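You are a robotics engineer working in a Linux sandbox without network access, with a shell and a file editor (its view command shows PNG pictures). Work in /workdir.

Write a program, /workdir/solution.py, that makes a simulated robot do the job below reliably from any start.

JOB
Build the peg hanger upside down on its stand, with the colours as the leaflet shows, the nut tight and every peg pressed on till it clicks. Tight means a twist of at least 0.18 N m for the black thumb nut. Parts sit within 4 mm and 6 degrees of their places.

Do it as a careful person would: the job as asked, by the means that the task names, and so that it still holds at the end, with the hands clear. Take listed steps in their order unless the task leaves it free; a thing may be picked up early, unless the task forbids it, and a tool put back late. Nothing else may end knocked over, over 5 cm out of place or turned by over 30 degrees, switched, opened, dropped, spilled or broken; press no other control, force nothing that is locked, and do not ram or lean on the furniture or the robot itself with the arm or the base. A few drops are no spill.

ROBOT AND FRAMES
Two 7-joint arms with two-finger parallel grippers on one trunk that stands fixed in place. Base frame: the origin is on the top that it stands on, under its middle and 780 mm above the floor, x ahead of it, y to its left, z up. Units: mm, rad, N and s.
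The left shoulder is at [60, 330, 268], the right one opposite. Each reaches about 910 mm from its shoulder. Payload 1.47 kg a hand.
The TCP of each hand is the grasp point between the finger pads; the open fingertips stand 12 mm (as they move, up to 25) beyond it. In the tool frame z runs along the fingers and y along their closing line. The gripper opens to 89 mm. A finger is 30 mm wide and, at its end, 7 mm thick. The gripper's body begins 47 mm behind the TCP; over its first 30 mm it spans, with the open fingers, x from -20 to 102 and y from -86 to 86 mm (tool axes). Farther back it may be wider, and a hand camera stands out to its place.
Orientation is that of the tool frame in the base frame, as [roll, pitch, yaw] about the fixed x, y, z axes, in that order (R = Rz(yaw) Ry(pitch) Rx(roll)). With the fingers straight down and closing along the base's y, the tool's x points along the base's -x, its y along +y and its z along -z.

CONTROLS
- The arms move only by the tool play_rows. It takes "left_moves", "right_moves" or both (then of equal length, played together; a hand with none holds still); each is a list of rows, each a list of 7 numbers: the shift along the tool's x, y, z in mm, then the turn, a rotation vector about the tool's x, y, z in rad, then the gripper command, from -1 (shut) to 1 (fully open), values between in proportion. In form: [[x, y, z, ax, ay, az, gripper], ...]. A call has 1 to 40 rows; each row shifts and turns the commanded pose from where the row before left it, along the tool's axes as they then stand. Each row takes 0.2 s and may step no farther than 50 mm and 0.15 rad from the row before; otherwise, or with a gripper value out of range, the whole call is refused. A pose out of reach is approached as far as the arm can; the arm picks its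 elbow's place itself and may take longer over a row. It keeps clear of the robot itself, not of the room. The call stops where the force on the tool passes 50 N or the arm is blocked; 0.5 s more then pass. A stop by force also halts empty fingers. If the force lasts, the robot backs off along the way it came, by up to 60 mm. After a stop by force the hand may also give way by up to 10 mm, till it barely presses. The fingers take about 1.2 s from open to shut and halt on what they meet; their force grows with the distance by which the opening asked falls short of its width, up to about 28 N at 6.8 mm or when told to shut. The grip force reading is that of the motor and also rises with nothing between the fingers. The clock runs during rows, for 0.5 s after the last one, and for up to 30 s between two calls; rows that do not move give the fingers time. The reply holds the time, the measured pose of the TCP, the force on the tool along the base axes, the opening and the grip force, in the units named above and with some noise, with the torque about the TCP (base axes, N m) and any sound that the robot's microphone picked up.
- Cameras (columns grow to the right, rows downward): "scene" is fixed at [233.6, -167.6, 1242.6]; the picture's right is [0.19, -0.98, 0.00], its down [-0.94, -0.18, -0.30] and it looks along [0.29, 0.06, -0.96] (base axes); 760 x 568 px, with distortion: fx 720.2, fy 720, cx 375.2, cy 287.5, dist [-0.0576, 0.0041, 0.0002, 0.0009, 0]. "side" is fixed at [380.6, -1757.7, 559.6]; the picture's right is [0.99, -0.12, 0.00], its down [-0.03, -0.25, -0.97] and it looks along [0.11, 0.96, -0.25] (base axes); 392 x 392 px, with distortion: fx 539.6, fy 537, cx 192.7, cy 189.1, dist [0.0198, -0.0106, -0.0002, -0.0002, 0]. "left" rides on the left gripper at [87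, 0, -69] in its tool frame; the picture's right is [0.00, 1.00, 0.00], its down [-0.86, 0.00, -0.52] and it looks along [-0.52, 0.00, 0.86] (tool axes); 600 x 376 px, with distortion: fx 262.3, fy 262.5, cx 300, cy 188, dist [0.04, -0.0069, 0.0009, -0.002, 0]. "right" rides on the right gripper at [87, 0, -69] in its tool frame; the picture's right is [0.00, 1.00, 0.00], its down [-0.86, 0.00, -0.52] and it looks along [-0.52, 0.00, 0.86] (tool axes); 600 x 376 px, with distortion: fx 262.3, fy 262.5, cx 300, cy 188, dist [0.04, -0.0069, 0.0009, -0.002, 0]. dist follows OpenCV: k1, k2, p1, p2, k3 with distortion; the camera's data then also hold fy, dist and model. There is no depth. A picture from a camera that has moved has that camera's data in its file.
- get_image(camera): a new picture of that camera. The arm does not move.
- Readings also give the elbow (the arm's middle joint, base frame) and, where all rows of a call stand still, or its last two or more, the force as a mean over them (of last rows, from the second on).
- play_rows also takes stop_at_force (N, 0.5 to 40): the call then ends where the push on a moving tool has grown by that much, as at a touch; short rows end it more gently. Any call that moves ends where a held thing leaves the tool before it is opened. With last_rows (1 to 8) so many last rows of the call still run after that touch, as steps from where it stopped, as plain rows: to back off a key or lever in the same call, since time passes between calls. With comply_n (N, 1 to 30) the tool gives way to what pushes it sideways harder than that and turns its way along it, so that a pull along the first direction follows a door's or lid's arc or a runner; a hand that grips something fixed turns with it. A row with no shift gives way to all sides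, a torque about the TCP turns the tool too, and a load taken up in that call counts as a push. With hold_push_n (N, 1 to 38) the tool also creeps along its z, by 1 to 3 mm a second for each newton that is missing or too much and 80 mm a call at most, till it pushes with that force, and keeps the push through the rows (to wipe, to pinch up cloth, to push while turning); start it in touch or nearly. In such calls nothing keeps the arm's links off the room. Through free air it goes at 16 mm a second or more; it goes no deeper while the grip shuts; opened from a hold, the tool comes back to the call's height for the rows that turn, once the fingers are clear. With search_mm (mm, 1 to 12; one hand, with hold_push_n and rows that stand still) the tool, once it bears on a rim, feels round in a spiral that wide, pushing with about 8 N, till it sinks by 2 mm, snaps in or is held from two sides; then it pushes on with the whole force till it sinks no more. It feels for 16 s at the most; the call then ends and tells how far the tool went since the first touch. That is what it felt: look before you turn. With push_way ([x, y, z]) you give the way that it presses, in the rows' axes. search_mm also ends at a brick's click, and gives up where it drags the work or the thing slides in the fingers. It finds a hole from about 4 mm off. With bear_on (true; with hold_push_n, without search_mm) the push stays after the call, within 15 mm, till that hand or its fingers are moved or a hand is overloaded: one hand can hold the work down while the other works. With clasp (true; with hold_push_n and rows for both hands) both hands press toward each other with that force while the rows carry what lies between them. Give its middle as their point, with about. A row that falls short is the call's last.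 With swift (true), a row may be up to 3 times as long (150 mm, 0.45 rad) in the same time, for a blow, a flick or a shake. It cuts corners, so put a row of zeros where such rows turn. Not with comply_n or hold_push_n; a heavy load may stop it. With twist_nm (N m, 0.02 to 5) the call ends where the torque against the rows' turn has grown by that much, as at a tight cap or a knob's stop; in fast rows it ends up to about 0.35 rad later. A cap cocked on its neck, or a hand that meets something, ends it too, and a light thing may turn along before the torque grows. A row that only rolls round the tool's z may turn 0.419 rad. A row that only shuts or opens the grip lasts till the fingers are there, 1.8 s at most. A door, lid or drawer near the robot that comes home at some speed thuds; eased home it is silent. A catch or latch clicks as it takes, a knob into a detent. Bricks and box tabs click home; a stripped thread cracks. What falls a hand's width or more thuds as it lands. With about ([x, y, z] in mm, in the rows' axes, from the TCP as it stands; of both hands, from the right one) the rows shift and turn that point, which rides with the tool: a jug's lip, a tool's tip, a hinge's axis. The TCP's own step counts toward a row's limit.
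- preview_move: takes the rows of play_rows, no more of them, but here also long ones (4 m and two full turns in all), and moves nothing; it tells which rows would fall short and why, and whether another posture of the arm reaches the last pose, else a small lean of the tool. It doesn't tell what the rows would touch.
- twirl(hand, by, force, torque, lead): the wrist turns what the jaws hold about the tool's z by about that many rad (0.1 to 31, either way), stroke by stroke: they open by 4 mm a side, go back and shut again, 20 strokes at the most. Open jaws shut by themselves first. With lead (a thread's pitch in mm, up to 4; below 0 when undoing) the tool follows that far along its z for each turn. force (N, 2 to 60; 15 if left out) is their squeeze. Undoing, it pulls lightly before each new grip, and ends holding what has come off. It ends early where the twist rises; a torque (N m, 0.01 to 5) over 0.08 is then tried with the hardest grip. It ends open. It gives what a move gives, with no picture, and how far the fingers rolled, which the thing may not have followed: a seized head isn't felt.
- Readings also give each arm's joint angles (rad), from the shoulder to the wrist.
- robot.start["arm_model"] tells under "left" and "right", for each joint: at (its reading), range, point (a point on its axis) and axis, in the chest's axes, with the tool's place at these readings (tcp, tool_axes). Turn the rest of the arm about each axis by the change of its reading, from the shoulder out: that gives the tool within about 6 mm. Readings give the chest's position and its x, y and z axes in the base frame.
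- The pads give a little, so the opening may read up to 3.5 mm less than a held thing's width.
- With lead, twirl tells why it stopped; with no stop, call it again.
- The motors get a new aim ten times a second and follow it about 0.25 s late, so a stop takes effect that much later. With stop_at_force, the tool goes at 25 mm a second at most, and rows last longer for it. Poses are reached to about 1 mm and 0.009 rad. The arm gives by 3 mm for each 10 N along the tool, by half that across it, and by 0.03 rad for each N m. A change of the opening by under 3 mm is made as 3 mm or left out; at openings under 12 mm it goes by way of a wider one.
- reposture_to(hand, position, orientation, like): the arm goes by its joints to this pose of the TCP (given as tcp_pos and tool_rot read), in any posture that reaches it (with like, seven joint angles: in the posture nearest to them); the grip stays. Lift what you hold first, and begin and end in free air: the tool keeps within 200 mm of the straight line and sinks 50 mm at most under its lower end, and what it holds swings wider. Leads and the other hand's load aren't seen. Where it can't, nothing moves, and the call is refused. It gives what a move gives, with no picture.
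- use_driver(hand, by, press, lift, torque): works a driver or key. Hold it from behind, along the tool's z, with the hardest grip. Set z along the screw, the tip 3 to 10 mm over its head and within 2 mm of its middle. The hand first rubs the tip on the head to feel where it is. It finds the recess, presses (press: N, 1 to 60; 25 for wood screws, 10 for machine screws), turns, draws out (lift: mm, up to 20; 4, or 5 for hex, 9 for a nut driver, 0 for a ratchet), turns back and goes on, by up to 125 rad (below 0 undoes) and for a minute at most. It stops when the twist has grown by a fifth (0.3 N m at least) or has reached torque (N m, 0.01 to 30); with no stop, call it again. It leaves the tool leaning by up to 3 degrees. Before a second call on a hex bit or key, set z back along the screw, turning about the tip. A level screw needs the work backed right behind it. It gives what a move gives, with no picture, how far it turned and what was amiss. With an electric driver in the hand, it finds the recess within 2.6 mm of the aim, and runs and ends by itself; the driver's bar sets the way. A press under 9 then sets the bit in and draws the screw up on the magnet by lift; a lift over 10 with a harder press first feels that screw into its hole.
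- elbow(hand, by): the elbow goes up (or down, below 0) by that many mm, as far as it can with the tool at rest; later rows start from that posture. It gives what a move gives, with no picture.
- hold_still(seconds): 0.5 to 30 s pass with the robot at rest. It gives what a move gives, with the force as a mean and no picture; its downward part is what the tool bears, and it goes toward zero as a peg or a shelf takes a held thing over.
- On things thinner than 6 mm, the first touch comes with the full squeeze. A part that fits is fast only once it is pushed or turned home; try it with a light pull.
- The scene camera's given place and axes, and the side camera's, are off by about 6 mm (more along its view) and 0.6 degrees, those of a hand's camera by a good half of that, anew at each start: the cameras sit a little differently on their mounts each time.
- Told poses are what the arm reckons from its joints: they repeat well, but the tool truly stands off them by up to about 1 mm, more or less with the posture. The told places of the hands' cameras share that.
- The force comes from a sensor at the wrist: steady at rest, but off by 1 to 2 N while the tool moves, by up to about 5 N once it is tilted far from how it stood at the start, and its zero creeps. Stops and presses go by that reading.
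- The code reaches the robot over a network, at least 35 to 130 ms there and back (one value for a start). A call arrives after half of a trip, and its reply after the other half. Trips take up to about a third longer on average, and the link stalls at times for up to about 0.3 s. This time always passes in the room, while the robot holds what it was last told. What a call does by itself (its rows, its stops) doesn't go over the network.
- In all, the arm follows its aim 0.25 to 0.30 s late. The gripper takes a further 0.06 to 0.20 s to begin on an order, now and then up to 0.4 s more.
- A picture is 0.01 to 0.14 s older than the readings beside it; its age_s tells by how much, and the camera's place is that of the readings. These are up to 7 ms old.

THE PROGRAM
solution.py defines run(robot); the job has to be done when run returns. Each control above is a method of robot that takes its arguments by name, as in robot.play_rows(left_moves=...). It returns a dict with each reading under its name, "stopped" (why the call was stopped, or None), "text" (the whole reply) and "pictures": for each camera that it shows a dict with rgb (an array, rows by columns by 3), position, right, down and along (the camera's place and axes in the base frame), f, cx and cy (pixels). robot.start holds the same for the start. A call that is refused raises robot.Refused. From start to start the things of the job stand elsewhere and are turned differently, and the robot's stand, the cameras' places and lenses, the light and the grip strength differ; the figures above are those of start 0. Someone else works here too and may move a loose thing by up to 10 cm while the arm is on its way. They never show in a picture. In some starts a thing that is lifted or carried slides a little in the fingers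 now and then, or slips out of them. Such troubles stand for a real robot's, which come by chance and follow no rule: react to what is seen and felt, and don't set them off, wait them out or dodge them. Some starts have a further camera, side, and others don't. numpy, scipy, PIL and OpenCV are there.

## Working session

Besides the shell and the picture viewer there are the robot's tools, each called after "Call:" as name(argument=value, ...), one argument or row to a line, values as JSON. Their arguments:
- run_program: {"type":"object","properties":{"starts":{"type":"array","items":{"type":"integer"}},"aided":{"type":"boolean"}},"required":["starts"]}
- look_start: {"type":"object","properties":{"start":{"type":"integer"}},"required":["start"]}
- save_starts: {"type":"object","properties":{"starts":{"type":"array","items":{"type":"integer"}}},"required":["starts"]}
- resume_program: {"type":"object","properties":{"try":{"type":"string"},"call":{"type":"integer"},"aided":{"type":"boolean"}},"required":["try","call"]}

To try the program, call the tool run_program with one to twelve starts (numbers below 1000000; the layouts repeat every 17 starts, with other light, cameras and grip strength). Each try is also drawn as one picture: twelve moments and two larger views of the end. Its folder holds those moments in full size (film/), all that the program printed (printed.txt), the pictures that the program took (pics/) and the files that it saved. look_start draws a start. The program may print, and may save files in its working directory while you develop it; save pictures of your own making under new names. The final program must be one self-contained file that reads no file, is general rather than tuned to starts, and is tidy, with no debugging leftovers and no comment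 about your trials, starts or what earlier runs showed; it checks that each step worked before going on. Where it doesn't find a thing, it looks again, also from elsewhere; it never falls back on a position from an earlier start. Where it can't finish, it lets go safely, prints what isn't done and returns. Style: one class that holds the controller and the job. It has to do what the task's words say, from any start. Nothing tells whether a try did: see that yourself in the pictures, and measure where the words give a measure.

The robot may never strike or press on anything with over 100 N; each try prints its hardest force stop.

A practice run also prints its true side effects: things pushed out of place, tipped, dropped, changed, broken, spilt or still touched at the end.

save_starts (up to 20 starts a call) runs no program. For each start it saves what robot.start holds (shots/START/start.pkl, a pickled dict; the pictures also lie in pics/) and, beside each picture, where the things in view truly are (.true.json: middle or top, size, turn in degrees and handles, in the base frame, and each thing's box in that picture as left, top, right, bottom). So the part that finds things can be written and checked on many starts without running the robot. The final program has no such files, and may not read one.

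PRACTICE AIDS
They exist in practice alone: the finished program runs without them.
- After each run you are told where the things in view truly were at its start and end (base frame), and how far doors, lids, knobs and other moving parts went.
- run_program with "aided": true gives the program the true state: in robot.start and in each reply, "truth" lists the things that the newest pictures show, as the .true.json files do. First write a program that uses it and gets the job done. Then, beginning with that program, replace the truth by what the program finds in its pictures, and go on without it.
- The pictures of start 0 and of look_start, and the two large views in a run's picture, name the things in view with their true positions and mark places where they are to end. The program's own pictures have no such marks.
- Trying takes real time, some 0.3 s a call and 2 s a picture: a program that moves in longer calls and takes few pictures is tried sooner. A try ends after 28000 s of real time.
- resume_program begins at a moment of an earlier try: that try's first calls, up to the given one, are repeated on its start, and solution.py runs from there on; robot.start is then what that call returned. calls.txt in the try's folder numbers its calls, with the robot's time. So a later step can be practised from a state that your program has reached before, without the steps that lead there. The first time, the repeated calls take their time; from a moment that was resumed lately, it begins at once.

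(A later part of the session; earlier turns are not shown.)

Call:
run_program(
  starts=[0,1,2,3,4,5,6,7,8],
  aided=true,
)

```text
start 0: the program ran to its end; ended at 84 s after 51 calls; force stops 0; side effects: none; picture: runs/010_start0/film.png
truly, at the start (base frame, mm): grey hanger arm middle [337.0, -100.0, 19.0], turned 40.0 degrees; grey hanger arm middle [316.0, -219.0, 19.0], turned 25.0 degrees; grey hanger arm middle [331.0, -277.0, 19.0], turned 45.0 degrees; grey hanger arm middle [519.0, -176.0, 19.0], turned 55.0 degrees; green clamp disc middle [450.0, -135.0, 13.0], turned -34.0 degrees; black thumb nut middle [319.0, -397.0, 13.0], turned -112.0 degrees; yellow swivel peg middle [689.0, 32.0, 39.0], turned 45.0 degrees; yellow swivel peg middle [732.0, 74.0, 39.0], turned 44.0 degrees; yellow swivel peg middle [774.0, 117.0, 39.0], turned 44.0 degrees; yellow swivel peg middle [640.0, 82.0, 39.0], turned 45.0 degrees; blue swivel peg middle [682.0, 124.0, 39.0], turned 45.0 degrees; blue swivel peg middle [725.0, 166.0, 39.0], turned 44.0 degrees; blue swivel peg middle [590.0, 132.0, 39.0], turned 45.0 degrees; blue swivel peg middle [633.0, 174.0, 39.0], turned 45.0 degrees; red swivel peg middle [676.0, 216.0, 39.0], turned 45.0 degrees; spray nozzle middle [404.0, 641.0, 199.0], turned to 90.0 degrees (shut 0.0, open 90.0)
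truly, at the end (base frame, mm): grey hanger arm middle [337.0, -100.0, 19.0], turned 40.0 degrees; grey hanger arm middle [316.0, -219.0, 19.0], turned 25.0 degrees; grey hanger arm middle [331.0, -277.0, 19.0], turned 45.0 degrees; grey hanger arm middle [519.0, -176.0, 19.0], turned 55.0 degrees; green clamp disc middle [450.0, -135.0, 13.0], turned -34.0 degrees; black thumb nut middle [319.0, -397.0, 13.0], turned -112.0 degrees; yellow swivel peg middle [689.0, 32.0, 39.0], turned 45.0 degrees; yellow swivel peg middle [732.0, 74.0, 39.0], turned 44.0 degrees; yellow swivel peg middle [774.0, 117.0, 39.0], turned 44.0 degrees; yellow swivel peg middle [640.0, 82.0, 39.0], turned 45.0 degrees; blue swivel peg middle [682.0, 124.0, 39.0], turned 45.0 degrees; blue swivel peg middle [725.0, 166.0, 39.0], turned 44.0 degrees; blue swivel peg middle [590.0, 132.0, 39.0], turned 45.0 degrees; blue swivel peg middle [633.0, 174.0, 39.0], turned 45.0 degrees; red swivel peg middle [676.0, 216.0, 39.0], turned 45.0 degrees; leaflet middle [334.0, 100.0, 138.0], turned 47.0 degrees
truly, parts that move: spray nozzle turns from 0 (shut) to 90 (open) degrees: 90 at the start, 90 to 90 on the way, 90 at the end
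SHORT pegs t 78.9 p [707.4, 108.6, 90.0] F [0.2, 0.3, -0.1] w 89.0 0.0 j7 0.016

start 1: the program ran to its end; ended at 83 s after 51 calls; force stops 0; side effects: none; picture: runs/010_start1/film.png
truly, at the start (base frame, mm): grey hanger arm middle [529.0, -149.0, 19.0], turned -80.0 degrees; grey hanger arm middle [267.0, -314.0, 19.0], turned -45.0 degrees; grey hanger arm middle [339.0, -127.0, 19.0], turned 52.0 degrees; grey hanger arm middle [361.0, -255.0, 19.0], turned 45.0 degrees; green clamp disc middle [372.0, -328.0, 13.0], turned 96.0 degrees; black thumb nut middle [472.0, -292.0, 16.0], turned 24.0 degrees; yellow swivel peg middle [689.0, 32.0, 39.0], turned 45.0 degrees; yellow swivel peg middle [732.0, 74.0, 39.0], turned 44.0 degrees; yellow swivel peg middle [774.0, 116.0, 39.0], turned 44.0 degrees; yellow swivel peg middle [640.0, 82.0, 39.0], turned 45.0 degrees; blue swivel peg middle [683.0, 124.0, 39.0], turned 45.0 degrees; blue swivel peg middle [725.0, 166.0, 39.0], turned 44.0 degrees; blue swivel peg middle [590.0, 132.0, 39.0], turned 45.0 degrees; blue swivel peg middle [633.0, 174.0, 39.0], turned 45.0 degrees; red swivel peg middle [676.0, 216.0, 39.0], turned 44.0 degrees; leaflet middle [334.0, 100.0, 138.0], turned 48.0 degrees
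truly, at the end (base frame, mm): grey hanger arm middle [529.0, -149.0, 19.0], turned -80.0 degrees; grey hanger arm middle [267.0, -314.0, 19.0], turned -45.0 degrees; grey hanger arm middle [339.0, -127.0, 19.0], turned 52.0 degrees; grey hanger arm middle [361.0, -255.0, 19.0], turned 45.0 degrees; green clamp disc middle [372.0, -328.0, 13.0], turned 96.0 degrees; black thumb nut middle [472.0, -292.0, 16.0], turned 24.0 degrees; yellow swivel peg middle [689.0, 32.0, 39.0], turned 45.0 degrees; yellow swivel peg middle [732.0, 74.0, 39.0], turned 44.0 degrees; yellow swivel peg middle [774.0, 116.0, 39.0], turned 44.0 degrees; yellow swivel peg middle [640.0, 82.0, 39.0], turned 45.0 degrees; blue swivel peg middle [683.0, 124.0, 39.0], turned 45.0 degrees; blue swivel peg middle [725.0, 166.0, 39.0], turned 44.0 degrees; blue swivel peg middle [590.0, 132.0, 39.0], turned 45.0 degrees; blue swivel peg middle [633.0, 174.0, 39.0], turned 45.0 degrees; red swivel peg middle [676.0, 216.0, 39.0], turned 44.0 degrees; leaflet middle [334.0, 100.0, 138.0], turned 48.0 degrees
SHORT pegs t 77.5 p [710.4, 107.7, 92.2] F [0.8, -0.2, -0.4] w 88.9 0.1 j7 -0.909

start 2: the program ran to its end; ended at 76 s after 51 calls; force stops 0; side effects: none; picture: runs/010_start2/film.png
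truly, at the start (base frame, mm): grey hanger arm middle [256.0, -149.0, 19.0], turned 45.0 degrees; grey hanger arm middle [311.0, -148.0, 19.0], turned 45.0 degrees; grey hanger arm middle [351.0, -248.0, 19.0], turned -179.0 degrees; grey hanger arm middle [490.0, -224.0, 19.0], turned 147.0 degrees; green clamp disc middle [302.0, -343.0, 13.0], turned -135.0 degrees; black thumb nut middle [385.0, -393.0, 16.0], turned 149.0 degrees; yellow swivel peg middle [689.0, 32.0, 39.0], turned 45.0 degrees; yellow swivel peg middle [732.0, 74.0, 39.0], turned 45.0 degrees; yellow swivel peg middle [774.0, 116.0, 39.0], turned 45.0 degrees; yellow swivel peg middle [640.0, 82.0, 39.0], turned 45.0 degrees; blue swivel peg middle [682.0, 124.0, 39.0], turned 45.0 degrees; blue swivel peg middle [725.0, 166.0, 39.0], turned 44.0 degrees; blue swivel peg middle [590.0, 132.0, 39.0], turned 45.0 degrees; blue swivel peg middle [633.0, 174.0, 39.0], turned 45.0 degrees; red swivel peg middle [676.0, 216.0, 39.0], turned 45.0 degrees; leaflet middle [334.0, 100.0, 138.0], turned 48.0 degrees
truly, at the end (base frame, mm): grey hanger arm middle [256.0, -149.0, 19.0], turned 45.0 degrees; grey hanger arm middle [311.0, -148.0, 19.0], turned 45.0 degrees; grey hanger arm middle [351.0, -248.0, 19.0], turned -179.0 degrees; grey hanger arm middle [490.0, -224.0, 19.0], turned 147.0 degrees; green clamp disc middle [302.0, -343.0, 13.0], turned -135.0 degrees; black thumb nut middle [385.0, -393.0, 16.0], turned 149.0 degrees; yellow swivel peg middle [689.0, 32.0, 39.0], turned 45.0 degrees; yellow swivel peg middle [732.0, 74.0, 39.0], turned 45.0 degrees; yellow swivel peg middle [774.0, 116.0, 39.0], turned 45.0 degrees; yellow swivel peg middle [640.0, 82.0, 39.0], turned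 45.0 degrees; blue swivel peg middle [682.0, 124.0, 39.0], turned 45.0 degrees; blue swivel peg middle [725.0, 166.0, 39.0], turned 44.0 degrees; blue swivel peg middle [590.0, 132.0, 39.0], turned 45.0 degrees; blue swivel peg middle [633.0, 174.0, 39.0], turned 45.0 degrees; red swivel peg middle [676.0, 216.0, 39.0], turned 45.0 degrees; leaflet middle [334.0, 100.0, 138.0], turned 48.0 degrees
SHORT pegs t 71.2 p [709.2, 108.0, 90.8] F [0.1, -0.2, 0.2] w 88.8 0.0 j7 -0.122

start 3: the program ran to its end; ended at 79 s after 51 calls; force stops 0; side effects: none; picture: runs/010_start3/film.png
truly, at the start (base frame, mm): grey hanger arm middle [256.0, -149.0, 19.0], turned 45.0 degrees; grey hanger arm middle [290.0, -196.0, 19.0], turned -149.0 degrees; grey hanger arm middle [414.0, -355.0, 19.0], turned -141.0 degrees; grey hanger arm middle [468.0, -114.0, 19.0], turned 149.0 degrees; green clamp disc middle [237.0, -328.0, 10.0], turned -96.0 degrees; black thumb nut middle [292.0, -272.0, 16.0], turned 140.0 degrees; yellow swivel peg middle [689.0, 32.0, 39.0], turned 45.0 degrees; yellow swivel peg middle [732.0, 74.0, 39.0], turned 45.0 degrees; yellow swivel peg middle [774.0, 117.0, 39.0], turned 45.0 degrees; yellow swivel peg middle [640.0, 82.0, 39.0], turned 45.0 degrees; blue swivel peg middle [682.0, 124.0, 39.0], turned 45.0 degrees; blue swivel peg middle [725.0, 166.0, 39.0], turned 43.0 degrees; blue swivel peg middle [590.0, 132.0, 39.0], turned 45.0 degrees; blue swivel peg middle [633.0, 174.0, 39.0], turned 45.0 degrees; red swivel peg middle [676.0, 216.0, 39.0], turned 45.0 degrees; leaflet middle [334.0, 101.0, 138.0], turned 47.0 degrees
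truly, at the end (base frame, mm): grey hanger arm middle [256.0, -149.0, 19.0], turned 45.0 degrees; grey hanger arm middle [290.0, -196.0, 19.0], turned -149.0 degrees; grey hanger arm middle [414.0, -355.0, 19.0], turned -141.0 degrees; grey hanger arm middle [468.0, -114.0, 19.0], turned 149.0 degrees; green clamp disc middle [237.0, -328.0, 10.0], turned -96.0 degrees; black thumb nut middle [292.0, -272.0, 16.0], turned 140.0 degrees; yellow swivel peg middle [689.0, 32.0, 39.0], turned 45.0 degrees; yellow swivel peg middle [732.0, 74.0, 39.0], turned 45.0 degrees; yellow swivel peg middle [774.0, 117.0, 39.0], turned 45.0 degrees; yellow swivel peg middle [640.0, 82.0, 39.0], turned 45.0 degrees; blue swivel peg middle [682.0, 124.0, 39.0], turned 45.0 degrees; blue swivel peg middle [725.0, 166.0, 39.0], turned 43.0 degrees; blue swivel peg middle [590.0, 132.0, 39.0], turned 45.0 degrees; blue swivel peg middle [633.0, 174.0, 39.0], turned 45.0 degrees; red swivel peg middle [676.0, 216.0, 39.0], turned 45.0 degrees; leaflet middle [334.0, 101.0, 138.0], turned 47.0 degrees

start 4: the program ran to its end; ended at 83 s after 51 calls; force stops 0; side effects: none; picture: runs/010_start4/film.png
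truly, at the start (base frame, mm): grey hanger arm middle [256.0, -149.0, 19.0], turned 45.0 degrees; grey hanger arm middle [315.0, -254.0, 19.0], turned -7.0 degrees; grey hanger arm middle [553.0, -187.0, 19.0], turned -160.0 degrees; grey hanger arm middle [447.0, -113.0, 19.0], turned -70.0 degrees; green clamp disc middle [367.0, -359.0, 13.0], turned -60.0 degrees; black thumb nut middle [481.0, -251.0, 16.0], turned 151.0 degrees; yellow swivel peg middle [689.0, 32.0, 39.0], turned 45.0 degrees; yellow swivel peg middle [732.0, 74.0, 39.0], turned 44.0 degrees; yellow swivel peg middle [774.0, 117.0, 39.0], turned 45.0 degrees; yellow swivel peg middle [640.0, 82.0, 39.0], turned 45.0 degrees; blue swivel peg middle [682.0, 124.0, 39.0], turned 45.0 degrees; blue swivel peg middle [725.0, 166.0, 39.0], turned 44.0 degrees; blue swivel peg middle [590.0, 132.0, 39.0], turned 45.0 degrees; blue swivel peg middle [633.0, 174.0, 39.0], turned 45.0 degrees; red swivel peg middle [676.0, 216.0, 39.0], turned 45.0 degrees; leaflet middle [334.0, 101.0, 138.0], turned 48.0 degrees
truly, at the end (base frame, mm): grey hanger arm middle [256.0, -149.0, 19.0], turned 45.0 degrees; grey hanger arm middle [315.0, -254.0, 19.0], turned -7.0 degrees; grey hanger arm middle [553.0, -187.0, 19.0], turned -160.0 degrees; grey hanger arm middle [447.0, -113.0, 19.0], turned -70.0 degrees; green clamp disc middle [367.0, -359.0, 13.0], turned -60.0 degrees; black thumb nut middle [481.0, -251.0, 16.0], turned 151.0 degrees; yellow swivel peg middle [689.0, 32.0, 39.0], turned 45.0 degrees; yellow swivel peg middle [732.0, 74.0, 39.0], turned 44.0 degrees; yellow swivel peg middle [774.0, 117.0, 39.0], turned 45.0 degrees; yellow swivel peg middle [640.0, 82.0, 39.0], turned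 45.0 degrees; blue swivel peg middle [682.0, 124.0, 39.0], turned 45.0 degrees; blue swivel peg middle [725.0, 166.0, 39.0], turned 44.0 degrees; blue swivel peg middle [590.0, 132.0, 39.0], turned 45.0 degrees; blue swivel peg middle [633.0, 174.0, 39.0], turned 45.0 degrees; red swivel peg middle [676.0, 216.0, 39.0], turned 45.0 degrees; leaflet middle [334.0, 101.0, 138.0], turned 48.0 degrees

start 5: the program ran to its end; ended at 84 s after 51 calls; force stops 0; side effects: none; picture: runs/010_start5/film.png
truly, at the start (base frame, mm): grey hanger arm middle [256.0, -149.0, 19.0], turned 45.0 degrees; grey hanger arm middle [555.0, -156.0, 19.0], turned 19.0 degrees; grey hanger arm middle [262.0, -240.0, 19.0], turned -127.0 degrees; grey hanger arm middle [379.0, -215.0, 19.0], turned -158.0 degrees; green clamp disc middle [380.0, -392.0, 13.0], turned -82.0 degrees; black thumb nut middle [344.0, -115.0, 16.0], turned 28.0 degrees; yellow swivel peg middle [689.0, 32.0, 39.0], turned 45.0 degrees; yellow swivel peg middle [732.0, 74.0, 39.0], turned 44.0 degrees; yellow swivel peg middle [774.0, 117.0, 39.0], turned 45.0 degrees; yellow swivel peg middle [640.0, 82.0, 39.0], turned 45.0 degrees; blue swivel peg middle [682.0, 124.0, 39.0], turned 45.0 degrees; blue swivel peg middle [725.0, 166.0, 39.0], turned 44.0 degrees; blue swivel peg middle [590.0, 132.0, 39.0], turned 45.0 degrees; blue swivel peg middle [633.0, 174.0, 39.0], turned 45.0 degrees; red swivel peg middle [676.0, 216.0, 39.0], turned 45.0 degrees; spray nozzle middle [404.0, 641.0, 199.0], turned to 90.0 degrees (shut 0.0, open 90.0)
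truly, at the end (base frame, mm): grey hanger arm middle [256.0, -149.0, 19.0], turned 45.0 degrees; grey hanger arm middle [555.0, -156.0, 19.0], turned 19.0 degrees; grey hanger arm middle [262.0, -240.0, 19.0], turned -127.0 degrees; grey hanger arm middle [379.0, -215.0, 19.0], turned -158.0 degrees; green clamp disc middle [380.0, -392.0, 13.0], turned -82.0 degrees; black thumb nut middle [344.0, -115.0, 16.0], turned 28.0 degrees; yellow swivel peg middle [689.0, 32.0, 39.0], turned 45.0 degrees; yellow swivel peg middle [732.0, 74.0, 39.0], turned 44.0 degrees; yellow swivel peg middle [774.0, 117.0, 39.0], turned 45.0 degrees; yellow swivel peg middle [640.0, 82.0, 39.0], turned 45.0 degrees; blue swivel peg middle [682.0, 124.0, 39.0], turned 45.0 degrees; blue swivel peg middle [725.0, 166.0, 39.0], turned 44.0 degrees; blue swivel peg middle [590.0, 132.0, 39.0], turned 45.0 degrees; blue swivel peg middle [633.0, 174.0, 39.0], turned 45.0 degrees; red swivel peg middle [676.0, 216.0, 39.0], turned 45.0 degrees; leaflet middle [334.0, 100.0, 138.0], turned 47.0 degrees
truly, parts that move: spray nozzle turns from 0 (shut) to 90 (open) degrees: 90 at the start, 90 to 90 on the way, 90 at the end
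SHORT pegs t 76.2 p [631.3, 75.8, 117.7] F [1.0, 0.8, -0.4] w 88.8 0.0 j7 0.264

start 6: the program ran to its end; ended at 84 s after 51 calls; force stops 0; side effects: none; picture: runs/010_start6/film.png
truly, at the start (base frame, mm): grey hanger arm middle [256.0, -293.0, 19.0], turned 36.0 degrees; grey hanger arm middle [376.0, -312.0, 19.0], turned 42.0 degrees; grey hanger arm middle [501.0, -236.0, 19.0], turned 168.0 degrees; grey hanger arm middle [396.0, -211.0, 19.0], turned -137.0 degrees; green clamp disc middle [390.0, -394.0, 13.0], turned -33.0 degrees; black thumb nut middle [416.0, -53.0, 16.0], turned 170.0 degrees; yellow swivel peg middle [689.0, 32.0, 39.0], turned 45.0 degrees; yellow swivel peg middle [732.0, 74.0, 39.0], turned 44.0 degrees; yellow swivel peg middle [774.0, 116.0, 39.0], turned 45.0 degrees; yellow swivel peg middle [640.0, 82.0, 39.0], turned 45.0 degrees; blue swivel peg middle [682.0, 124.0, 39.0], turned 45.0 degrees; blue swivel peg middle [725.0, 166.0, 39.0], turned 44.0 degrees; blue swivel peg middle [590.0, 132.0, 39.0], turned 45.0 degrees; blue swivel peg middle [633.0, 174.0, 39.0], turned 45.0 degrees; red swivel peg middle [676.0, 216.0, 39.0], turned 45.0 degrees; leaflet middle [335.0, 97.0, 138.0], turned 45.0 degrees
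truly, at the end (base frame, mm): grey hanger arm middle [256.0, -293.0, 19.0], turned 36.0 degrees; grey hanger arm middle [376.0, -312.0, 19.0], turned 42.0 degrees; grey hanger arm middle [501.0, -236.0, 19.0], turned 168.0 degrees; grey hanger arm middle [396.0, -211.0, 19.0], turned -137.0 degrees; green clamp disc middle [390.0, -394.0, 13.0], turned -33.0 degrees; black thumb nut middle [416.0, -53.0, 16.0], turned 170.0 degrees; yellow swivel peg middle [689.0, 32.0, 39.0], turned 45.0 degrees; yellow swivel peg middle [732.0, 74.0, 39.0], turned 44.0 degrees; yellow swivel peg middle [774.0, 116.0, 39.0], turned 45.0 degrees; yellow swivel peg middle [640.0, 82.0, 39.0], turned 45.0 degrees; blue swivel peg middle [682.0, 124.0, 39.0], turned 45.0 degrees; blue swivel peg middle [725.0, 166.0, 39.0], turned 44.0 degrees; blue swivel peg middle [590.0, 132.0, 39.0], turned 45.0 degrees; blue swivel peg middle [633.0, 174.0, 39.0], turned 45.0 degrees; red swivel peg middle [676.0, 216.0, 39.0], turned 45.0 degrees; leaflet middle [335.0, 97.0, 138.0], turned 45.0 degrees
SHORT pegs t 76.8 p [630.3, 77.5, 122.2] F [0.0, -0.4, -0.5] w 88.8 0.1 j7 0.318

start 7: the program ran to its end; ended at 84 s after 51 calls; force stops 0; side effects: none; picture: runs/010_start7/film.png
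truly, at the start (base frame, mm): grey hanger arm middle [256.0, -149.0, 19.0], turned 45.0 degrees; grey hanger arm middle [266.0, -348.0, 17.0], turned 147.0 degrees; grey hanger arm middle [435.0, -147.0, 19.0], turned -68.0 degrees; grey hanger arm middle [441.0, -286.0, 19.0], turned -59.0 degrees; green clamp disc middle [286.0, -243.0, 13.0], turned 93.0 degrees; black thumb nut middle [362.0, -198.0, 16.0], turned 145.0 degrees; yellow swivel peg middle [689.0, 32.0, 39.0], turned 45.0 degrees; yellow swivel peg middle [732.0, 74.0, 39.0], turned 45.0 degrees; yellow swivel peg middle [774.0, 117.0, 39.0], turned 45.0 degrees; yellow swivel peg middle [640.0, 82.0, 39.0], turned 45.0 degrees; blue swivel peg middle [682.0, 124.0, 39.0], turned 45.0 degrees; blue swivel peg middle [725.0, 166.0, 39.0], turned 44.0 degrees; blue swivel peg middle [590.0, 132.0, 39.0], turned 45.0 degrees; blue swivel peg middle [633.0, 174.0, 39.0], turned 45.0 degrees; red swivel peg middle [676.0, 216.0, 39.0], turned 45.0 degrees; spray nozzle middle [404.0, 641.0, 199.0], turned to 90.0 degrees (shut 0.0, open 90.0)
truly, at the end (base frame, mm): grey hanger arm middle [256.0, -149.0, 19.0], turned 45.0 degrees; grey hanger arm middle [266.0, -348.0, 17.0], turned 147.0 degrees; grey hanger arm middle [435.0, -147.0, 19.0], turned -68.0 degrees; grey hanger arm middle [441.0, -286.0, 19.0], turned -59.0 degrees; green clamp disc middle [286.0, -243.0, 13.0], turned 93.0 degrees; black thumb nut middle [362.0, -198.0, 16.0], turned 145.0 degrees; yellow swivel peg middle [689.0, 32.0, 39.0], turned 45.0 degrees; yellow swivel peg middle [732.0, 74.0, 39.0], turned 45.0 degrees; yellow swivel peg middle [774.0, 117.0, 39.0], turned 45.0 degrees; yellow swivel peg middle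 [640.0, 82.0, 39.0], turned 45.0 degrees; blue swivel peg middle [682.0, 124.0, 39.0], turned 45.0 degrees; blue swivel peg middle [725.0, 166.0, 39.0], turned 44.0 degrees; blue swivel peg middle [590.0, 132.0, 39.0], turned 45.0 degrees; blue swivel peg middle [633.0, 174.0, 39.0], turned 45.0 degrees; red swivel peg middle [676.0, 216.0, 39.0], turned 45.0 degrees; spray nozzle middle [404.0, 641.0, 199.0], turned to 90.0 degrees (shut 0.0, open 90.0)
truly, parts that move: spray nozzle turns from 0 (shut) to 90 (open) degrees: 90 at the start, 90 to 90 on the way, 90 at the end

start 8: the program ran to its end; ended at 82 s after 51 calls; force stops 0; side effects: none; picture: runs/010_start8/film.png
truly, at the start (base frame, mm): grey hanger arm middle [242.0, -230.0, 19.0], turned -146.0 degrees; grey hanger arm middle [331.0, -377.0, 19.0], turned 123.0 degrees; grey hanger arm middle [411.0, -144.0, 19.0], turned -26.0 degrees; grey hanger arm middle [362.0, -255.0, 19.0], turned 45.0 degrees; green clamp disc middle [433.0, -328.0, 13.0], turned -90.0 degrees; black thumb nut middle [490.0, -210.0, 16.0], turned -79.0 degrees; yellow swivel peg middle [689.0, 32.0, 39.0], turned 45.0 degrees; yellow swivel peg middle [732.0, 74.0, 39.0], turned 45.0 degrees; yellow swivel peg middle [774.0, 117.0, 39.0], turned 45.0 degrees; yellow swivel peg middle [640.0, 82.0, 39.0], turned 45.0 degrees; blue swivel peg middle [682.0, 124.0, 39.0], turned 45.0 degrees; blue swivel peg middle [725.0, 166.0, 39.0], turned 44.0 degrees; blue swivel peg middle [590.0, 132.0, 39.0], turned 45.0 degrees; blue swivel peg middle [633.0, 174.0, 39.0], turned 45.0 degrees; red swivel peg middle [676.0, 216.0, 39.0], turned 45.0 degrees; spray nozzle middle [404.0,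 641.0, 199.0], turned to 90.0 degrees (shut 0.0, open 90.0)
truly, at the end (base frame, mm): grey hanger arm middle [242.0, -230.0, 19.0], turned -146.0 degrees; grey hanger arm middle [331.0, -377.0, 19.0], turned 123.0 degrees; grey hanger arm middle [411.0, -144.0, 19.0], turned -26.0 degrees; grey hanger arm middle [362.0, -255.0, 19.0], turned 45.0 degrees; green clamp disc middle [433.0, -328.0, 13.0], turned -90.0 degrees; black thumb nut middle [490.0, -210.0, 16.0], turned -79.0 degrees; yellow swivel peg middle [689.0, 32.0, 39.0], turned 45.0 degrees; yellow swivel peg middle [732.0, 74.0, 39.0], turned 45.0 degrees; yellow swivel peg middle [774.0, 117.0, 39.0], turned 45.0 degrees; yellow swivel peg middle [640.0, 82.0, 39.0], turned 45.0 degrees; blue swivel peg middle [682.0, 124.0, 39.0], turned 45.0 degrees; blue swivel peg middle [725.0, 166.0, 39.0], turned 44.0 degrees; blue swivel peg middle [590.0, 132.0, 39.0], turned 45.0 degrees; blue swivel peg middle [633.0, 174.0, 39.0], turned 45.0 degrees; red swivel peg middle [676.0, 216.0, 39.0], turned 45.0 degrees; leaflet middle [334.0, 100.0, 138.0], turned 48.0 degrees
truly, parts that move: spray nozzle turns from 0 (shut) to 90 (open) degrees: 90 at the start, 90 to 90 on the way, 90 at the end
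SHORT pegs t 76.8 p [708.7, 108.5, 90.4] F [0.1, -0.2, 0.5] w 88.7 0.1 j7 0.023
```

Call:
run_program(
  starts=[9,10,11,12,13,14,15,16],
  aided=true,
)

```text
start 9: the program ran to its end; ended at 78 s after 51 calls; force stops 0; side effects: none; picture: runs/011_start9/film.png
truly, at the start (base frame, mm): grey hanger arm middle [410.0, -307.0, 19.0], turned 88.0 degrees; grey hanger arm middle [403.0, -131.0, 19.0], turned -63.0 degrees; grey hanger arm middle [247.0, -303.0, 19.0], turned -62.0 degrees; grey hanger arm middle [546.0, -200.0, 19.0], turned -156.0 degrees; green clamp disc middle [327.0, -204.0, 13.0], turned -30.0 degrees; black thumb nut middle [265.0, -245.0, 16.0], turned -135.0 degrees; yellow swivel peg middle [689.0, 32.0, 39.0], turned 45.0 degrees; yellow swivel peg middle [732.0, 74.0, 39.0], turned 44.0 degrees; yellow swivel peg middle [774.0, 117.0, 39.0], turned 45.0 degrees; yellow swivel peg middle [640.0, 82.0, 39.0], turned 45.0 degrees; blue swivel peg middle [682.0, 124.0, 39.0], turned 45.0 degrees; blue swivel peg middle [725.0, 166.0, 39.0], turned 44.0 degrees; blue swivel peg middle [590.0, 132.0, 39.0], turned 45.0 degrees; blue swivel peg middle [633.0, 174.0, 39.0], turned 45.0 degrees; red swivel peg middle [676.0, 216.0, 39.0], turned 45.0 degrees; leaflet middle [334.0, 101.0, 138.0], turned 48.0 degrees
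truly, at the end (base frame, mm): grey hanger arm middle [410.0, -307.0, 19.0], turned 88.0 degrees; grey hanger arm middle [403.0, -131.0, 19.0], turned -63.0 degrees; grey hanger arm middle [247.0, -303.0, 19.0], turned -62.0 degrees; grey hanger arm middle [546.0, -200.0, 19.0], turned -156.0 degrees; green clamp disc middle [327.0, -204.0, 13.0], turned -30.0 degrees; black thumb nut middle [265.0, -245.0, 16.0], turned -135.0 degrees; yellow swivel peg middle [689.0, 32.0, 39.0], turned 45.0 degrees; yellow swivel peg middle [732.0, 74.0, 39.0], turned 44.0 degrees; yellow swivel peg middle [774.0, 117.0, 39.0], turned 45.0 degrees; yellow swivel peg middle [640.0, 82.0, 39.0], turned 45.0 degrees; blue swivel peg middle [682.0, 124.0, 39.0], turned 45.0 degrees; blue swivel peg middle [725.0, 166.0, 39.0], turned 44.0 degrees; blue swivel peg middle [590.0, 132.0, 39.0], turned 45.0 degrees; blue swivel peg middle [633.0, 174.0, 39.0], turned 45.0 degrees; red swivel peg middle [676.0, 216.0, 39.0], turned 45.0 degrees; leaflet middle [334.0, 101.0, 138.0], turned 48.0 degrees

start 10: the program ran to its end; ended at 82 s after 51 calls; force stops 0; side effects: none; picture: runs/011_start10/film.png
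truly, at the start (base frame, mm): grey hanger arm middle [256.0, -149.0, 19.0], turned 45.0 degrees; grey hanger arm middle [351.0, -120.0, 19.0], turned 30.0 degrees; grey hanger arm middle [325.0, -390.0, 19.0], turned -96.0 degrees; grey hanger arm middle [404.0, -240.0, 19.0], turned -18.0 degrees; green clamp disc middle [550.0, -118.0, 13.0], turned 122.0 degrees; black thumb nut middle [274.0, -223.0, 16.0], turned 170.0 degrees; yellow swivel peg middle [689.0, 32.0, 39.0], turned 45.0 degrees; yellow swivel peg middle [732.0, 74.0, 39.0], turned 44.0 degrees; yellow swivel peg middle [774.0, 117.0, 39.0], turned 45.0 degrees; yellow swivel peg middle [640.0, 82.0, 39.0], turned 45.0 degrees; blue swivel peg middle [682.0, 124.0, 39.0], turned 45.0 degrees; blue swivel peg middle [725.0, 166.0, 39.0], turned 44.0 degrees; blue swivel peg middle [590.0, 132.0, 39.0], turned 45.0 degrees; blue swivel peg middle [633.0, 174.0, 39.0], turned 45.0 degrees; red swivel peg middle [676.0, 216.0, 39.0], turned 45.0 degrees; spray nozzle middle [404.0, 641.0, 199.0], turned to 90.0 degrees (shut 0.0, open 90.0)
truly, at the end (base frame, mm): grey hanger arm middle [256.0, -149.0, 19.0], turned 45.0 degrees; grey hanger arm middle [351.0, -120.0, 19.0], turned 30.0 degrees; grey hanger arm middle [325.0, -390.0, 19.0], turned -96.0 degrees; grey hanger arm middle [404.0, -240.0, 19.0], turned -18.0 degrees; green clamp disc middle [550.0, -118.0, 13.0], turned 122.0 degrees; black thumb nut middle [274.0, -223.0, 16.0], turned 170.0 degrees; yellow swivel peg middle [689.0, 32.0, 39.0], turned 45.0 degrees; yellow swivel peg middle [732.0, 74.0, 39.0], turned 44.0 degrees; yellow swivel peg middle [774.0, 117.0, 39.0], turned 45.0 degrees; yellow swivel peg middle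 [640.0, 82.0, 39.0], turned 45.0 degrees; blue swivel peg middle [682.0, 124.0, 39.0], turned 45.0 degrees; blue swivel peg middle [725.0, 166.0, 39.0], turned 44.0 degrees; blue swivel peg middle [590.0, 132.0, 39.0], turned 45.0 degrees; blue swivel peg middle [633.0, 174.0, 39.0], turned 45.0 degrees; red swivel peg middle [676.0, 216.0, 39.0], turned 45.0 degrees; leaflet middle [334.0, 100.0, 138.0], turned 47.0 degrees
truly, parts that move: spray nozzle turns from 0 (shut) to 90 (open) degrees: 90 at the start, 90 to 90 on the way, 90 at the end

start 11: the program ran to its end; ended at 80 s after 51 calls; force stops 0; side effects: none; picture: runs/011_start11/film.png
truly, at the start (base frame, mm): grey hanger arm middle [256.0, -149.0, 19.0], turned 44.0 degrees; grey hanger arm middle [394.0, -117.0, 19.0], turned -66.0 degrees; grey hanger arm middle [277.0, -240.0, 19.0], turned 31.0 degrees; grey hanger arm middle [361.0, -255.0, 19.0], turned 45.0 degrees; green clamp disc middle [428.0, -349.0, 13.0], turned 97.0 degrees; black thumb nut middle [463.0, -214.0, 16.0], turned -116.0 degrees; yellow swivel peg middle [689.0, 32.0, 39.0], turned 45.0 degrees; yellow swivel peg middle [732.0, 74.0, 39.0], turned 44.0 degrees; yellow swivel peg middle [774.0, 117.0, 39.0], turned 45.0 degrees; yellow swivel peg middle [640.0, 82.0, 39.0], turned 45.0 degrees; blue swivel peg middle [682.0, 124.0, 39.0], turned 45.0 degrees; blue swivel peg middle [725.0, 166.0, 39.0], turned 44.0 degrees; blue swivel peg middle [590.0, 132.0, 39.0], turned 45.0 degrees; blue swivel peg middle [633.0, 174.0, 39.0], turned 45.0 degrees; red swivel peg middle [676.0, 216.0, 39.0], turned 45.0 degrees; leaflet middle [334.0, 101.0, 138.0], turned 48.0 degrees
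truly, at the end (base frame, mm): grey hanger arm middle [256.0, -149.0, 19.0], turned 44.0 degrees; grey hanger arm middle [394.0, -117.0, 19.0], turned -66.0 degrees; grey hanger arm middle [277.0, -240.0, 19.0], turned 31.0 degrees; grey hanger arm middle [361.0, -255.0, 19.0], turned 45.0 degrees; green clamp disc middle [428.0, -349.0, 13.0], turned 97.0 degrees; black thumb nut middle [463.0, -214.0, 16.0], turned -116.0 degrees; yellow swivel peg middle [689.0, 32.0, 39.0], turned 45.0 degrees; yellow swivel peg middle [732.0, 74.0, 39.0], turned 44.0 degrees; yellow swivel peg middle [774.0, 117.0, 39.0], turned 45.0 degrees; yellow swivel peg middle [640.0, 82.0, 39.0], turned 45.0 degrees; blue swivel peg middle [682.0, 124.0, 39.0], turned 45.0 degrees; blue swivel peg middle [725.0, 166.0, 39.0], turned 44.0 degrees; blue swivel peg middle [590.0, 132.0, 39.0], turned 45.0 degrees; blue swivel peg middle [633.0, 174.0, 39.0], turned 45.0 degrees; red swivel peg middle [676.0, 216.0, 39.0], turned 45.0 degrees; leaflet middle [334.0, 101.0, 138.0], turned 48.0 degrees

start 12: the program ran to its end; ended at 73 s after 51 calls; force stops 0; side effects: none; picture: runs/011_start12/film.png
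truly, at the start (base frame, mm): grey hanger arm middle [445.0, -113.0, 19.0], turned 164.0 degrees; grey hanger arm middle [291.0, -184.0, 19.0], turned 45.0 degrees; grey hanger arm middle [326.0, -220.0, 19.0], turned 45.0 degrees; grey hanger arm middle [299.0, -325.0, 19.0], turned -152.0 degrees; green clamp disc middle [367.0, -374.0, 13.0], turned -12.0 degrees; black thumb nut middle [524.0, -198.0, 16.0], turned -67.0 degrees; yellow swivel peg middle [689.0, 32.0, 39.0], turned 45.0 degrees; yellow swivel peg middle [732.0, 74.0, 39.0], turned 44.0 degrees; yellow swivel peg middle [774.0, 117.0, 39.0], turned 45.0 degrees; yellow swivel peg middle [640.0, 82.0, 39.0], turned 45.0 degrees; blue swivel peg middle [682.0, 124.0, 39.0], turned 45.0 degrees; blue swivel peg middle [725.0, 166.0, 39.0], turned 44.0 degrees; blue swivel peg middle [590.0, 132.0, 39.0], turned 45.0 degrees; blue swivel peg middle [633.0, 174.0, 39.0], turned 45.0 degrees; red swivel peg middle [676.0, 216.0, 39.0], turned 45.0 degrees; spray nozzle middle [404.0, 641.0, 199.0], turned to 90.0 degrees (shut 0.0, open 90.0)
truly, at the end (base frame, mm): grey hanger arm middle [445.0, -113.0, 19.0], turned 164.0 degrees; grey hanger arm middle [291.0, -184.0, 19.0], turned 45.0 degrees; grey hanger arm middle [326.0, -220.0, 19.0], turned 45.0 degrees; grey hanger arm middle [299.0, -325.0, 19.0], turned -152.0 degrees; green clamp disc middle [367.0, -374.0, 13.0], turned -12.0 degrees; black thumb nut middle [524.0, -198.0, 16.0], turned -67.0 degrees; yellow swivel peg middle [689.0, 32.0, 39.0], turned 45.0 degrees; yellow swivel peg middle [732.0, 74.0, 39.0], turned 44.0 degrees; yellow swivel peg middle [774.0, 117.0, 39.0], turned 45.0 degrees; yellow swivel peg middle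 [640.0, 82.0, 39.0], turned 45.0 degrees; blue swivel peg middle [682.0, 124.0, 39.0], turned 45.0 degrees; blue swivel peg middle [725.0, 166.0, 39.0], turned 44.0 degrees; blue swivel peg middle [590.0, 132.0, 39.0], turned 45.0 degrees; blue swivel peg middle [633.0, 174.0, 39.0], turned 45.0 degrees; red swivel peg middle [676.0, 216.0, 39.0], turned 45.0 degrees; leaflet middle [334.0, 99.0, 138.0], turned 47.0 degrees
truly, parts that move: spray nozzle turns from 0 (shut) to 90 (open) degrees: 90 at the start, 90 to 90 on the way, 90 at the end

start 13: the program ran to its end; ended at 85 s after 51 calls; force stops 0; side effects: none; picture: runs/011_start13/film.png
truly, at the start (base frame, mm): grey hanger arm middle [463.0, -214.0, 19.0], turned -57.0 degrees; grey hanger arm middle [378.0, -105.0, 19.0], turned -131.0 degrees; grey hanger arm middle [326.0, -220.0, 19.0], turned 45.0 degrees; grey hanger arm middle [324.0, -366.0, 19.0], turned -58.0 degrees; green clamp disc middle [556.0, -127.0, 13.0], turned 144.0 degrees; black thumb nut middle [562.0, -232.0, 12.0], turned -178.0 degrees; yellow swivel peg middle [689.0, 32.0, 39.0], turned 45.0 degrees; yellow swivel peg middle [732.0, 74.0, 39.0], turned 44.0 degrees; yellow swivel peg middle [774.0, 117.0, 39.0], turned 45.0 degrees; yellow swivel peg middle [640.0, 82.0, 39.0], turned 45.0 degrees; blue swivel peg middle [682.0, 124.0, 39.0], turned 45.0 degrees; blue swivel peg middle [725.0, 166.0, 39.0], turned 44.0 degrees; blue swivel peg middle [590.0, 132.0, 39.0], turned 45.0 degrees; blue swivel peg middle [633.0, 174.0, 39.0], turned 45.0 degrees; red swivel peg middle [676.0, 216.0, 39.0], turned 45.0 degrees; spray nozzle middle [404.0, 641.0, 199.0], turned to 90.0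 degrees (shut 0.0, open 90.0)
truly, at the end (base frame, mm): grey hanger arm middle [463.0, -214.0, 19.0], turned -57.0 degrees; grey hanger arm middle [378.0, -105.0, 19.0], turned -131.0 degrees; grey hanger arm middle [326.0, -220.0, 19.0], turned 45.0 degrees; grey hanger arm middle [324.0, -366.0, 19.0], turned -58.0 degrees; green clamp disc middle [556.0, -127.0, 13.0], turned 144.0 degrees; black thumb nut middle [562.0, -232.0, 12.0], turned -178.0 degrees; yellow swivel peg middle [689.0, 32.0, 39.0], turned 45.0 degrees; yellow swivel peg middle [732.0, 74.0, 39.0], turned 44.0 degrees; yellow swivel peg middle [774.0, 117.0, 39.0], turned 45.0 degrees; yellow swivel peg middle [640.0, 82.0, 39.0], turned 45.0 degrees; blue swivel peg middle [682.0, 124.0, 39.0], turned 45.0 degrees; blue swivel peg middle [725.0, 166.0, 39.0], turned 44.0 degrees; blue swivel peg middle [590.0, 132.0, 39.0], turned 45.0 degrees; blue swivel peg middle [633.0, 174.0, 39.0], turned 45.0 degrees; red swivel peg middle [676.0, 216.0, 39.0], turned 45.0 degrees; leaflet middle [334.0, 99.0, 138.0], turned 46.0 degrees
truly, parts that move: spray nozzle turns from 0 (shut) to 90 (open) degrees: 90 at the start, 90 to 90 on the way, 90 at the end
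SHORT survey t 45.3 p [361.6, -251.6, 264.0] F [0.3, -0.1, -0.1] w 88.8 0.0 j7 2.855

start 14: the program ran to its end; ended at 80 s after 51 calls; force stops 0; side effects: none; picture: runs/011_start14/film.png
truly, at the start (base frame, mm): grey hanger arm middle [256.0, -149.0, 19.0], turned 45.0 degrees; grey hanger arm middle [381.0, -102.0, 19.0], turned -131.0 degrees; grey hanger arm middle [259.0, -322.0, 19.0], turned -66.0 degrees; grey hanger arm middle [419.0, -191.0, 19.0], turned -122.0 degrees; green clamp disc middle [287.0, -235.0, 13.0], turned -167.0 degrees; black thumb nut middle [490.0, -206.0, 16.0], turned 146.0 degrees; yellow swivel peg middle [689.0, 32.0, 39.0], turned 45.0 degrees; yellow swivel peg middle [732.0, 74.0, 39.0], turned 44.0 degrees; yellow swivel peg middle [774.0, 117.0, 39.0], turned 45.0 degrees; yellow swivel peg middle [640.0, 82.0, 39.0], turned 45.0 degrees; blue swivel peg middle [682.0, 124.0, 39.0], turned 45.0 degrees; blue swivel peg middle [725.0, 166.0, 39.0], turned 44.0 degrees; blue swivel peg middle [590.0, 132.0, 39.0], turned 45.0 degrees; blue swivel peg middle [633.0, 174.0, 39.0], turned 45.0 degrees; red swivel peg middle [676.0, 216.0, 39.0], turned 45.0 degrees; leaflet middle [334.0, 100.0, 138.0], turned 47.0 degrees
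truly, at the end (base frame, mm): grey hanger arm middle [256.0, -149.0, 19.0], turned 45.0 degrees; grey hanger arm middle [381.0, -102.0, 19.0], turned -131.0 degrees; grey hanger arm middle [259.0, -322.0, 19.0], turned -66.0 degrees; grey hanger arm middle [419.0, -191.0, 19.0], turned -122.0 degrees; green clamp disc middle [287.0, -235.0, 13.0], turned -167.0 degrees; black thumb nut middle [490.0, -206.0, 16.0], turned 146.0 degrees; yellow swivel peg middle [689.0, 32.0, 39.0], turned 45.0 degrees; yellow swivel peg middle [732.0, 74.0, 39.0], turned 44.0 degrees; yellow swivel peg middle [774.0, 117.0, 39.0], turned 45.0 degrees; yellow swivel peg middle [640.0, 82.0, 39.0], turned 45.0 degrees; blue swivel peg middle [682.0, 124.0, 39.0], turned 45.0 degrees; blue swivel peg middle [725.0, 166.0, 39.0], turned 44.0 degrees; blue swivel peg middle [590.0, 132.0, 39.0], turned 45.0 degrees; blue swivel peg middle [633.0, 174.0, 39.0], turned 45.0 degrees; red swivel peg middle [676.0, 216.0, 39.0], turned 45.0 degrees; leaflet middle [334.0, 100.0, 138.0], turned 47.0 degrees
SHORT survey t 33.7 p [505.0, -24.3, 150.5] F [-0.1, -0.1, -0.1] w 88.7 0.1 j7 -3.056 right hand out of reach, approached as far as the arm can: row 35 (row 35: joint 3, 7 at its end (1 is at the shoulder); short by 3.0 mm and 0.122 rad)

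start 15: the program ran to its end; ended at 76 s after 51 calls; force stops 0; side effects: none; picture: runs/011_start15/film.png
truly, at the start (base frame, mm): grey hanger arm middle [256.0, -149.0, 19.0], turned 45.0 degrees; grey hanger arm middle [280.0, -227.0, 19.0], turned -132.0 degrees; grey hanger arm middle [417.0, -101.0, 19.0], turned 160.0 degrees; grey hanger arm middle [320.0, -281.0, 19.0], turned -133.0 degrees; green clamp disc middle [592.0, -176.0, 13.0], turned 88.0 degrees; black thumb nut middle [497.0, -244.0, 16.0], turned 62.0 degrees; yellow swivel peg middle [689.0, 32.0, 39.0], turned 45.0 degrees; yellow swivel peg middle [732.0, 74.0, 39.0], turned 45.0 degrees; yellow swivel peg middle [774.0, 117.0, 39.0], turned 45.0 degrees; yellow swivel peg middle [640.0, 82.0, 39.0], turned 45.0 degrees; blue swivel peg middle [682.0, 124.0, 39.0], turned 45.0 degrees; blue swivel peg middle [725.0, 166.0, 39.0], turned 44.0 degrees; blue swivel peg middle [590.0, 132.0, 39.0], turned 45.0 degrees; blue swivel peg middle [633.0, 174.0, 39.0], turned 45.0 degrees; red swivel peg middle [676.0, 216.0, 39.0], turned 45.0 degrees; spray nozzle middle [404.0, 641.0, 199.0], turned to 90.0 degrees (shut 0.0, open 90.0)
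truly, at the end (base frame, mm): grey hanger arm middle [256.0, -149.0, 19.0], turned 45.0 degrees; grey hanger arm middle [280.0, -227.0, 19.0], turned -132.0 degrees; grey hanger arm middle [417.0, -101.0, 19.0], turned 160.0 degrees; grey hanger arm middle [320.0, -281.0, 19.0], turned -133.0 degrees; green clamp disc middle [592.0, -176.0, 13.0], turned 88.0 degrees; black thumb nut middle [497.0, -244.0, 16.0], turned 62.0 degrees; yellow swivel peg middle [689.0, 32.0, 39.0], turned 45.0 degrees; yellow swivel peg middle [732.0, 74.0, 39.0], turned 45.0 degrees; yellow swivel peg middle [774.0, 117.0, 39.0], turned 45.0 degrees; yellow swivel peg middle [640.0, 82.0, 39.0], turned 45.0 degrees; blue swivel peg middle [682.0, 124.0, 39.0], turned 45.0 degrees; blue swivel peg middle [725.0, 166.0, 39.0], turned 44.0 degrees; blue swivel peg middle [590.0, 132.0, 39.0], turned 45.0 degrees; blue swivel peg middle [633.0, 174.0, 39.0], turned 45.0 degrees; red swivel peg middle [676.0, 216.0, 39.0], turned 45.0 degrees; leaflet middle [333.0, 101.0, 138.0], turned 48.0 degrees
truly, parts that move: spray nozzle turns from 0 (shut) to 90 (open) degrees: 90 at the start, 90 to 90 on the way, 90 at the end

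start 16: the program ran to its end; ended at 79 s after 51 calls; force stops 0; side effects: none; picture: runs/011_start16/film.png
truly, at the start (base frame, mm): grey hanger arm middle [431.0, -208.0, 19.0], turned -125.0 degrees; grey hanger arm middle [340.0, -147.0, 19.0], turned -127.0 degrees; grey hanger arm middle [326.0, -220.0, 19.0], turned 45.0 degrees; grey hanger arm middle [334.0, -360.0, 19.0], turned -47.0 degrees; green clamp disc middle [543.0, -133.0, 13.0], turned -172.0 degrees; black thumb nut middle [519.0, -217.0, 16.0], turned -31.0 degrees; yellow swivel peg middle [689.0, 32.0, 39.0], turned 45.0 degrees; yellow swivel peg middle [732.0, 74.0, 39.0], turned 44.0 degrees; yellow swivel peg middle [774.0, 117.0, 39.0], turned 45.0 degrees; yellow swivel peg middle [640.0, 82.0, 39.0], turned 45.0 degrees; blue swivel peg middle [682.0, 124.0, 39.0], turned 45.0 degrees; blue swivel peg middle [725.0, 166.0, 39.0], turned 44.0 degrees; blue swivel peg middle [591.0, 132.0, 39.0], turned 45.0 degrees; blue swivel peg middle [633.0, 174.0, 39.0], turned 45.0 degrees; red swivel peg middle [676.0, 216.0, 39.0], turned 45.0 degrees; spray nozzle middle [404.0, 641.0, 199.0], turned to 90.0 degrees (shut 0.0, open 90.0)
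truly, at the end (base frame, mm): grey hanger arm middle [431.0, -208.0, 19.0], turned -125.0 degrees; grey hanger arm middle [340.0, -147.0, 19.0], turned -127.0 degrees; grey hanger arm middle [326.0, -220.0, 19.0], turned 45.0 degrees; grey hanger arm middle [334.0, -360.0, 19.0], turned -47.0 degrees; green clamp disc middle [543.0, -133.0, 13.0], turned -172.0 degrees; black thumb nut middle [519.0, -217.0, 16.0], turned -31.0 degrees; yellow swivel peg middle [689.0, 32.0, 39.0], turned 45.0 degrees; yellow swivel peg middle [732.0, 74.0, 39.0], turned 44.0 degrees; yellow swivel peg middle [774.0, 117.0, 39.0], turned 45.0 degrees; yellow swivel peg middle [640.0, 82.0, 39.0], turned 45.0 degrees; blue swivel peg middle [682.0, 124.0, 39.0], turned 45.0 degrees; blue swivel peg middle [725.0, 166.0, 39.0], turned 44.0 degrees; blue swivel peg middle [591.0, 132.0, 39.0], turned 45.0 degrees; blue swivel peg middle [633.0, 174.0, 39.0], turned 45.0 degrees; red swivel peg middle [676.0, 216.0, 39.0], turned 45.0 degrees; leaflet middle [333.0, 101.0, 138.0], turned 47.0 degrees
truly, parts that move: spray nozzle turns from 0 (shut) to 90 (open) degrees: 90 at the start, 90 to 90 on the way, 90 at the end
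```

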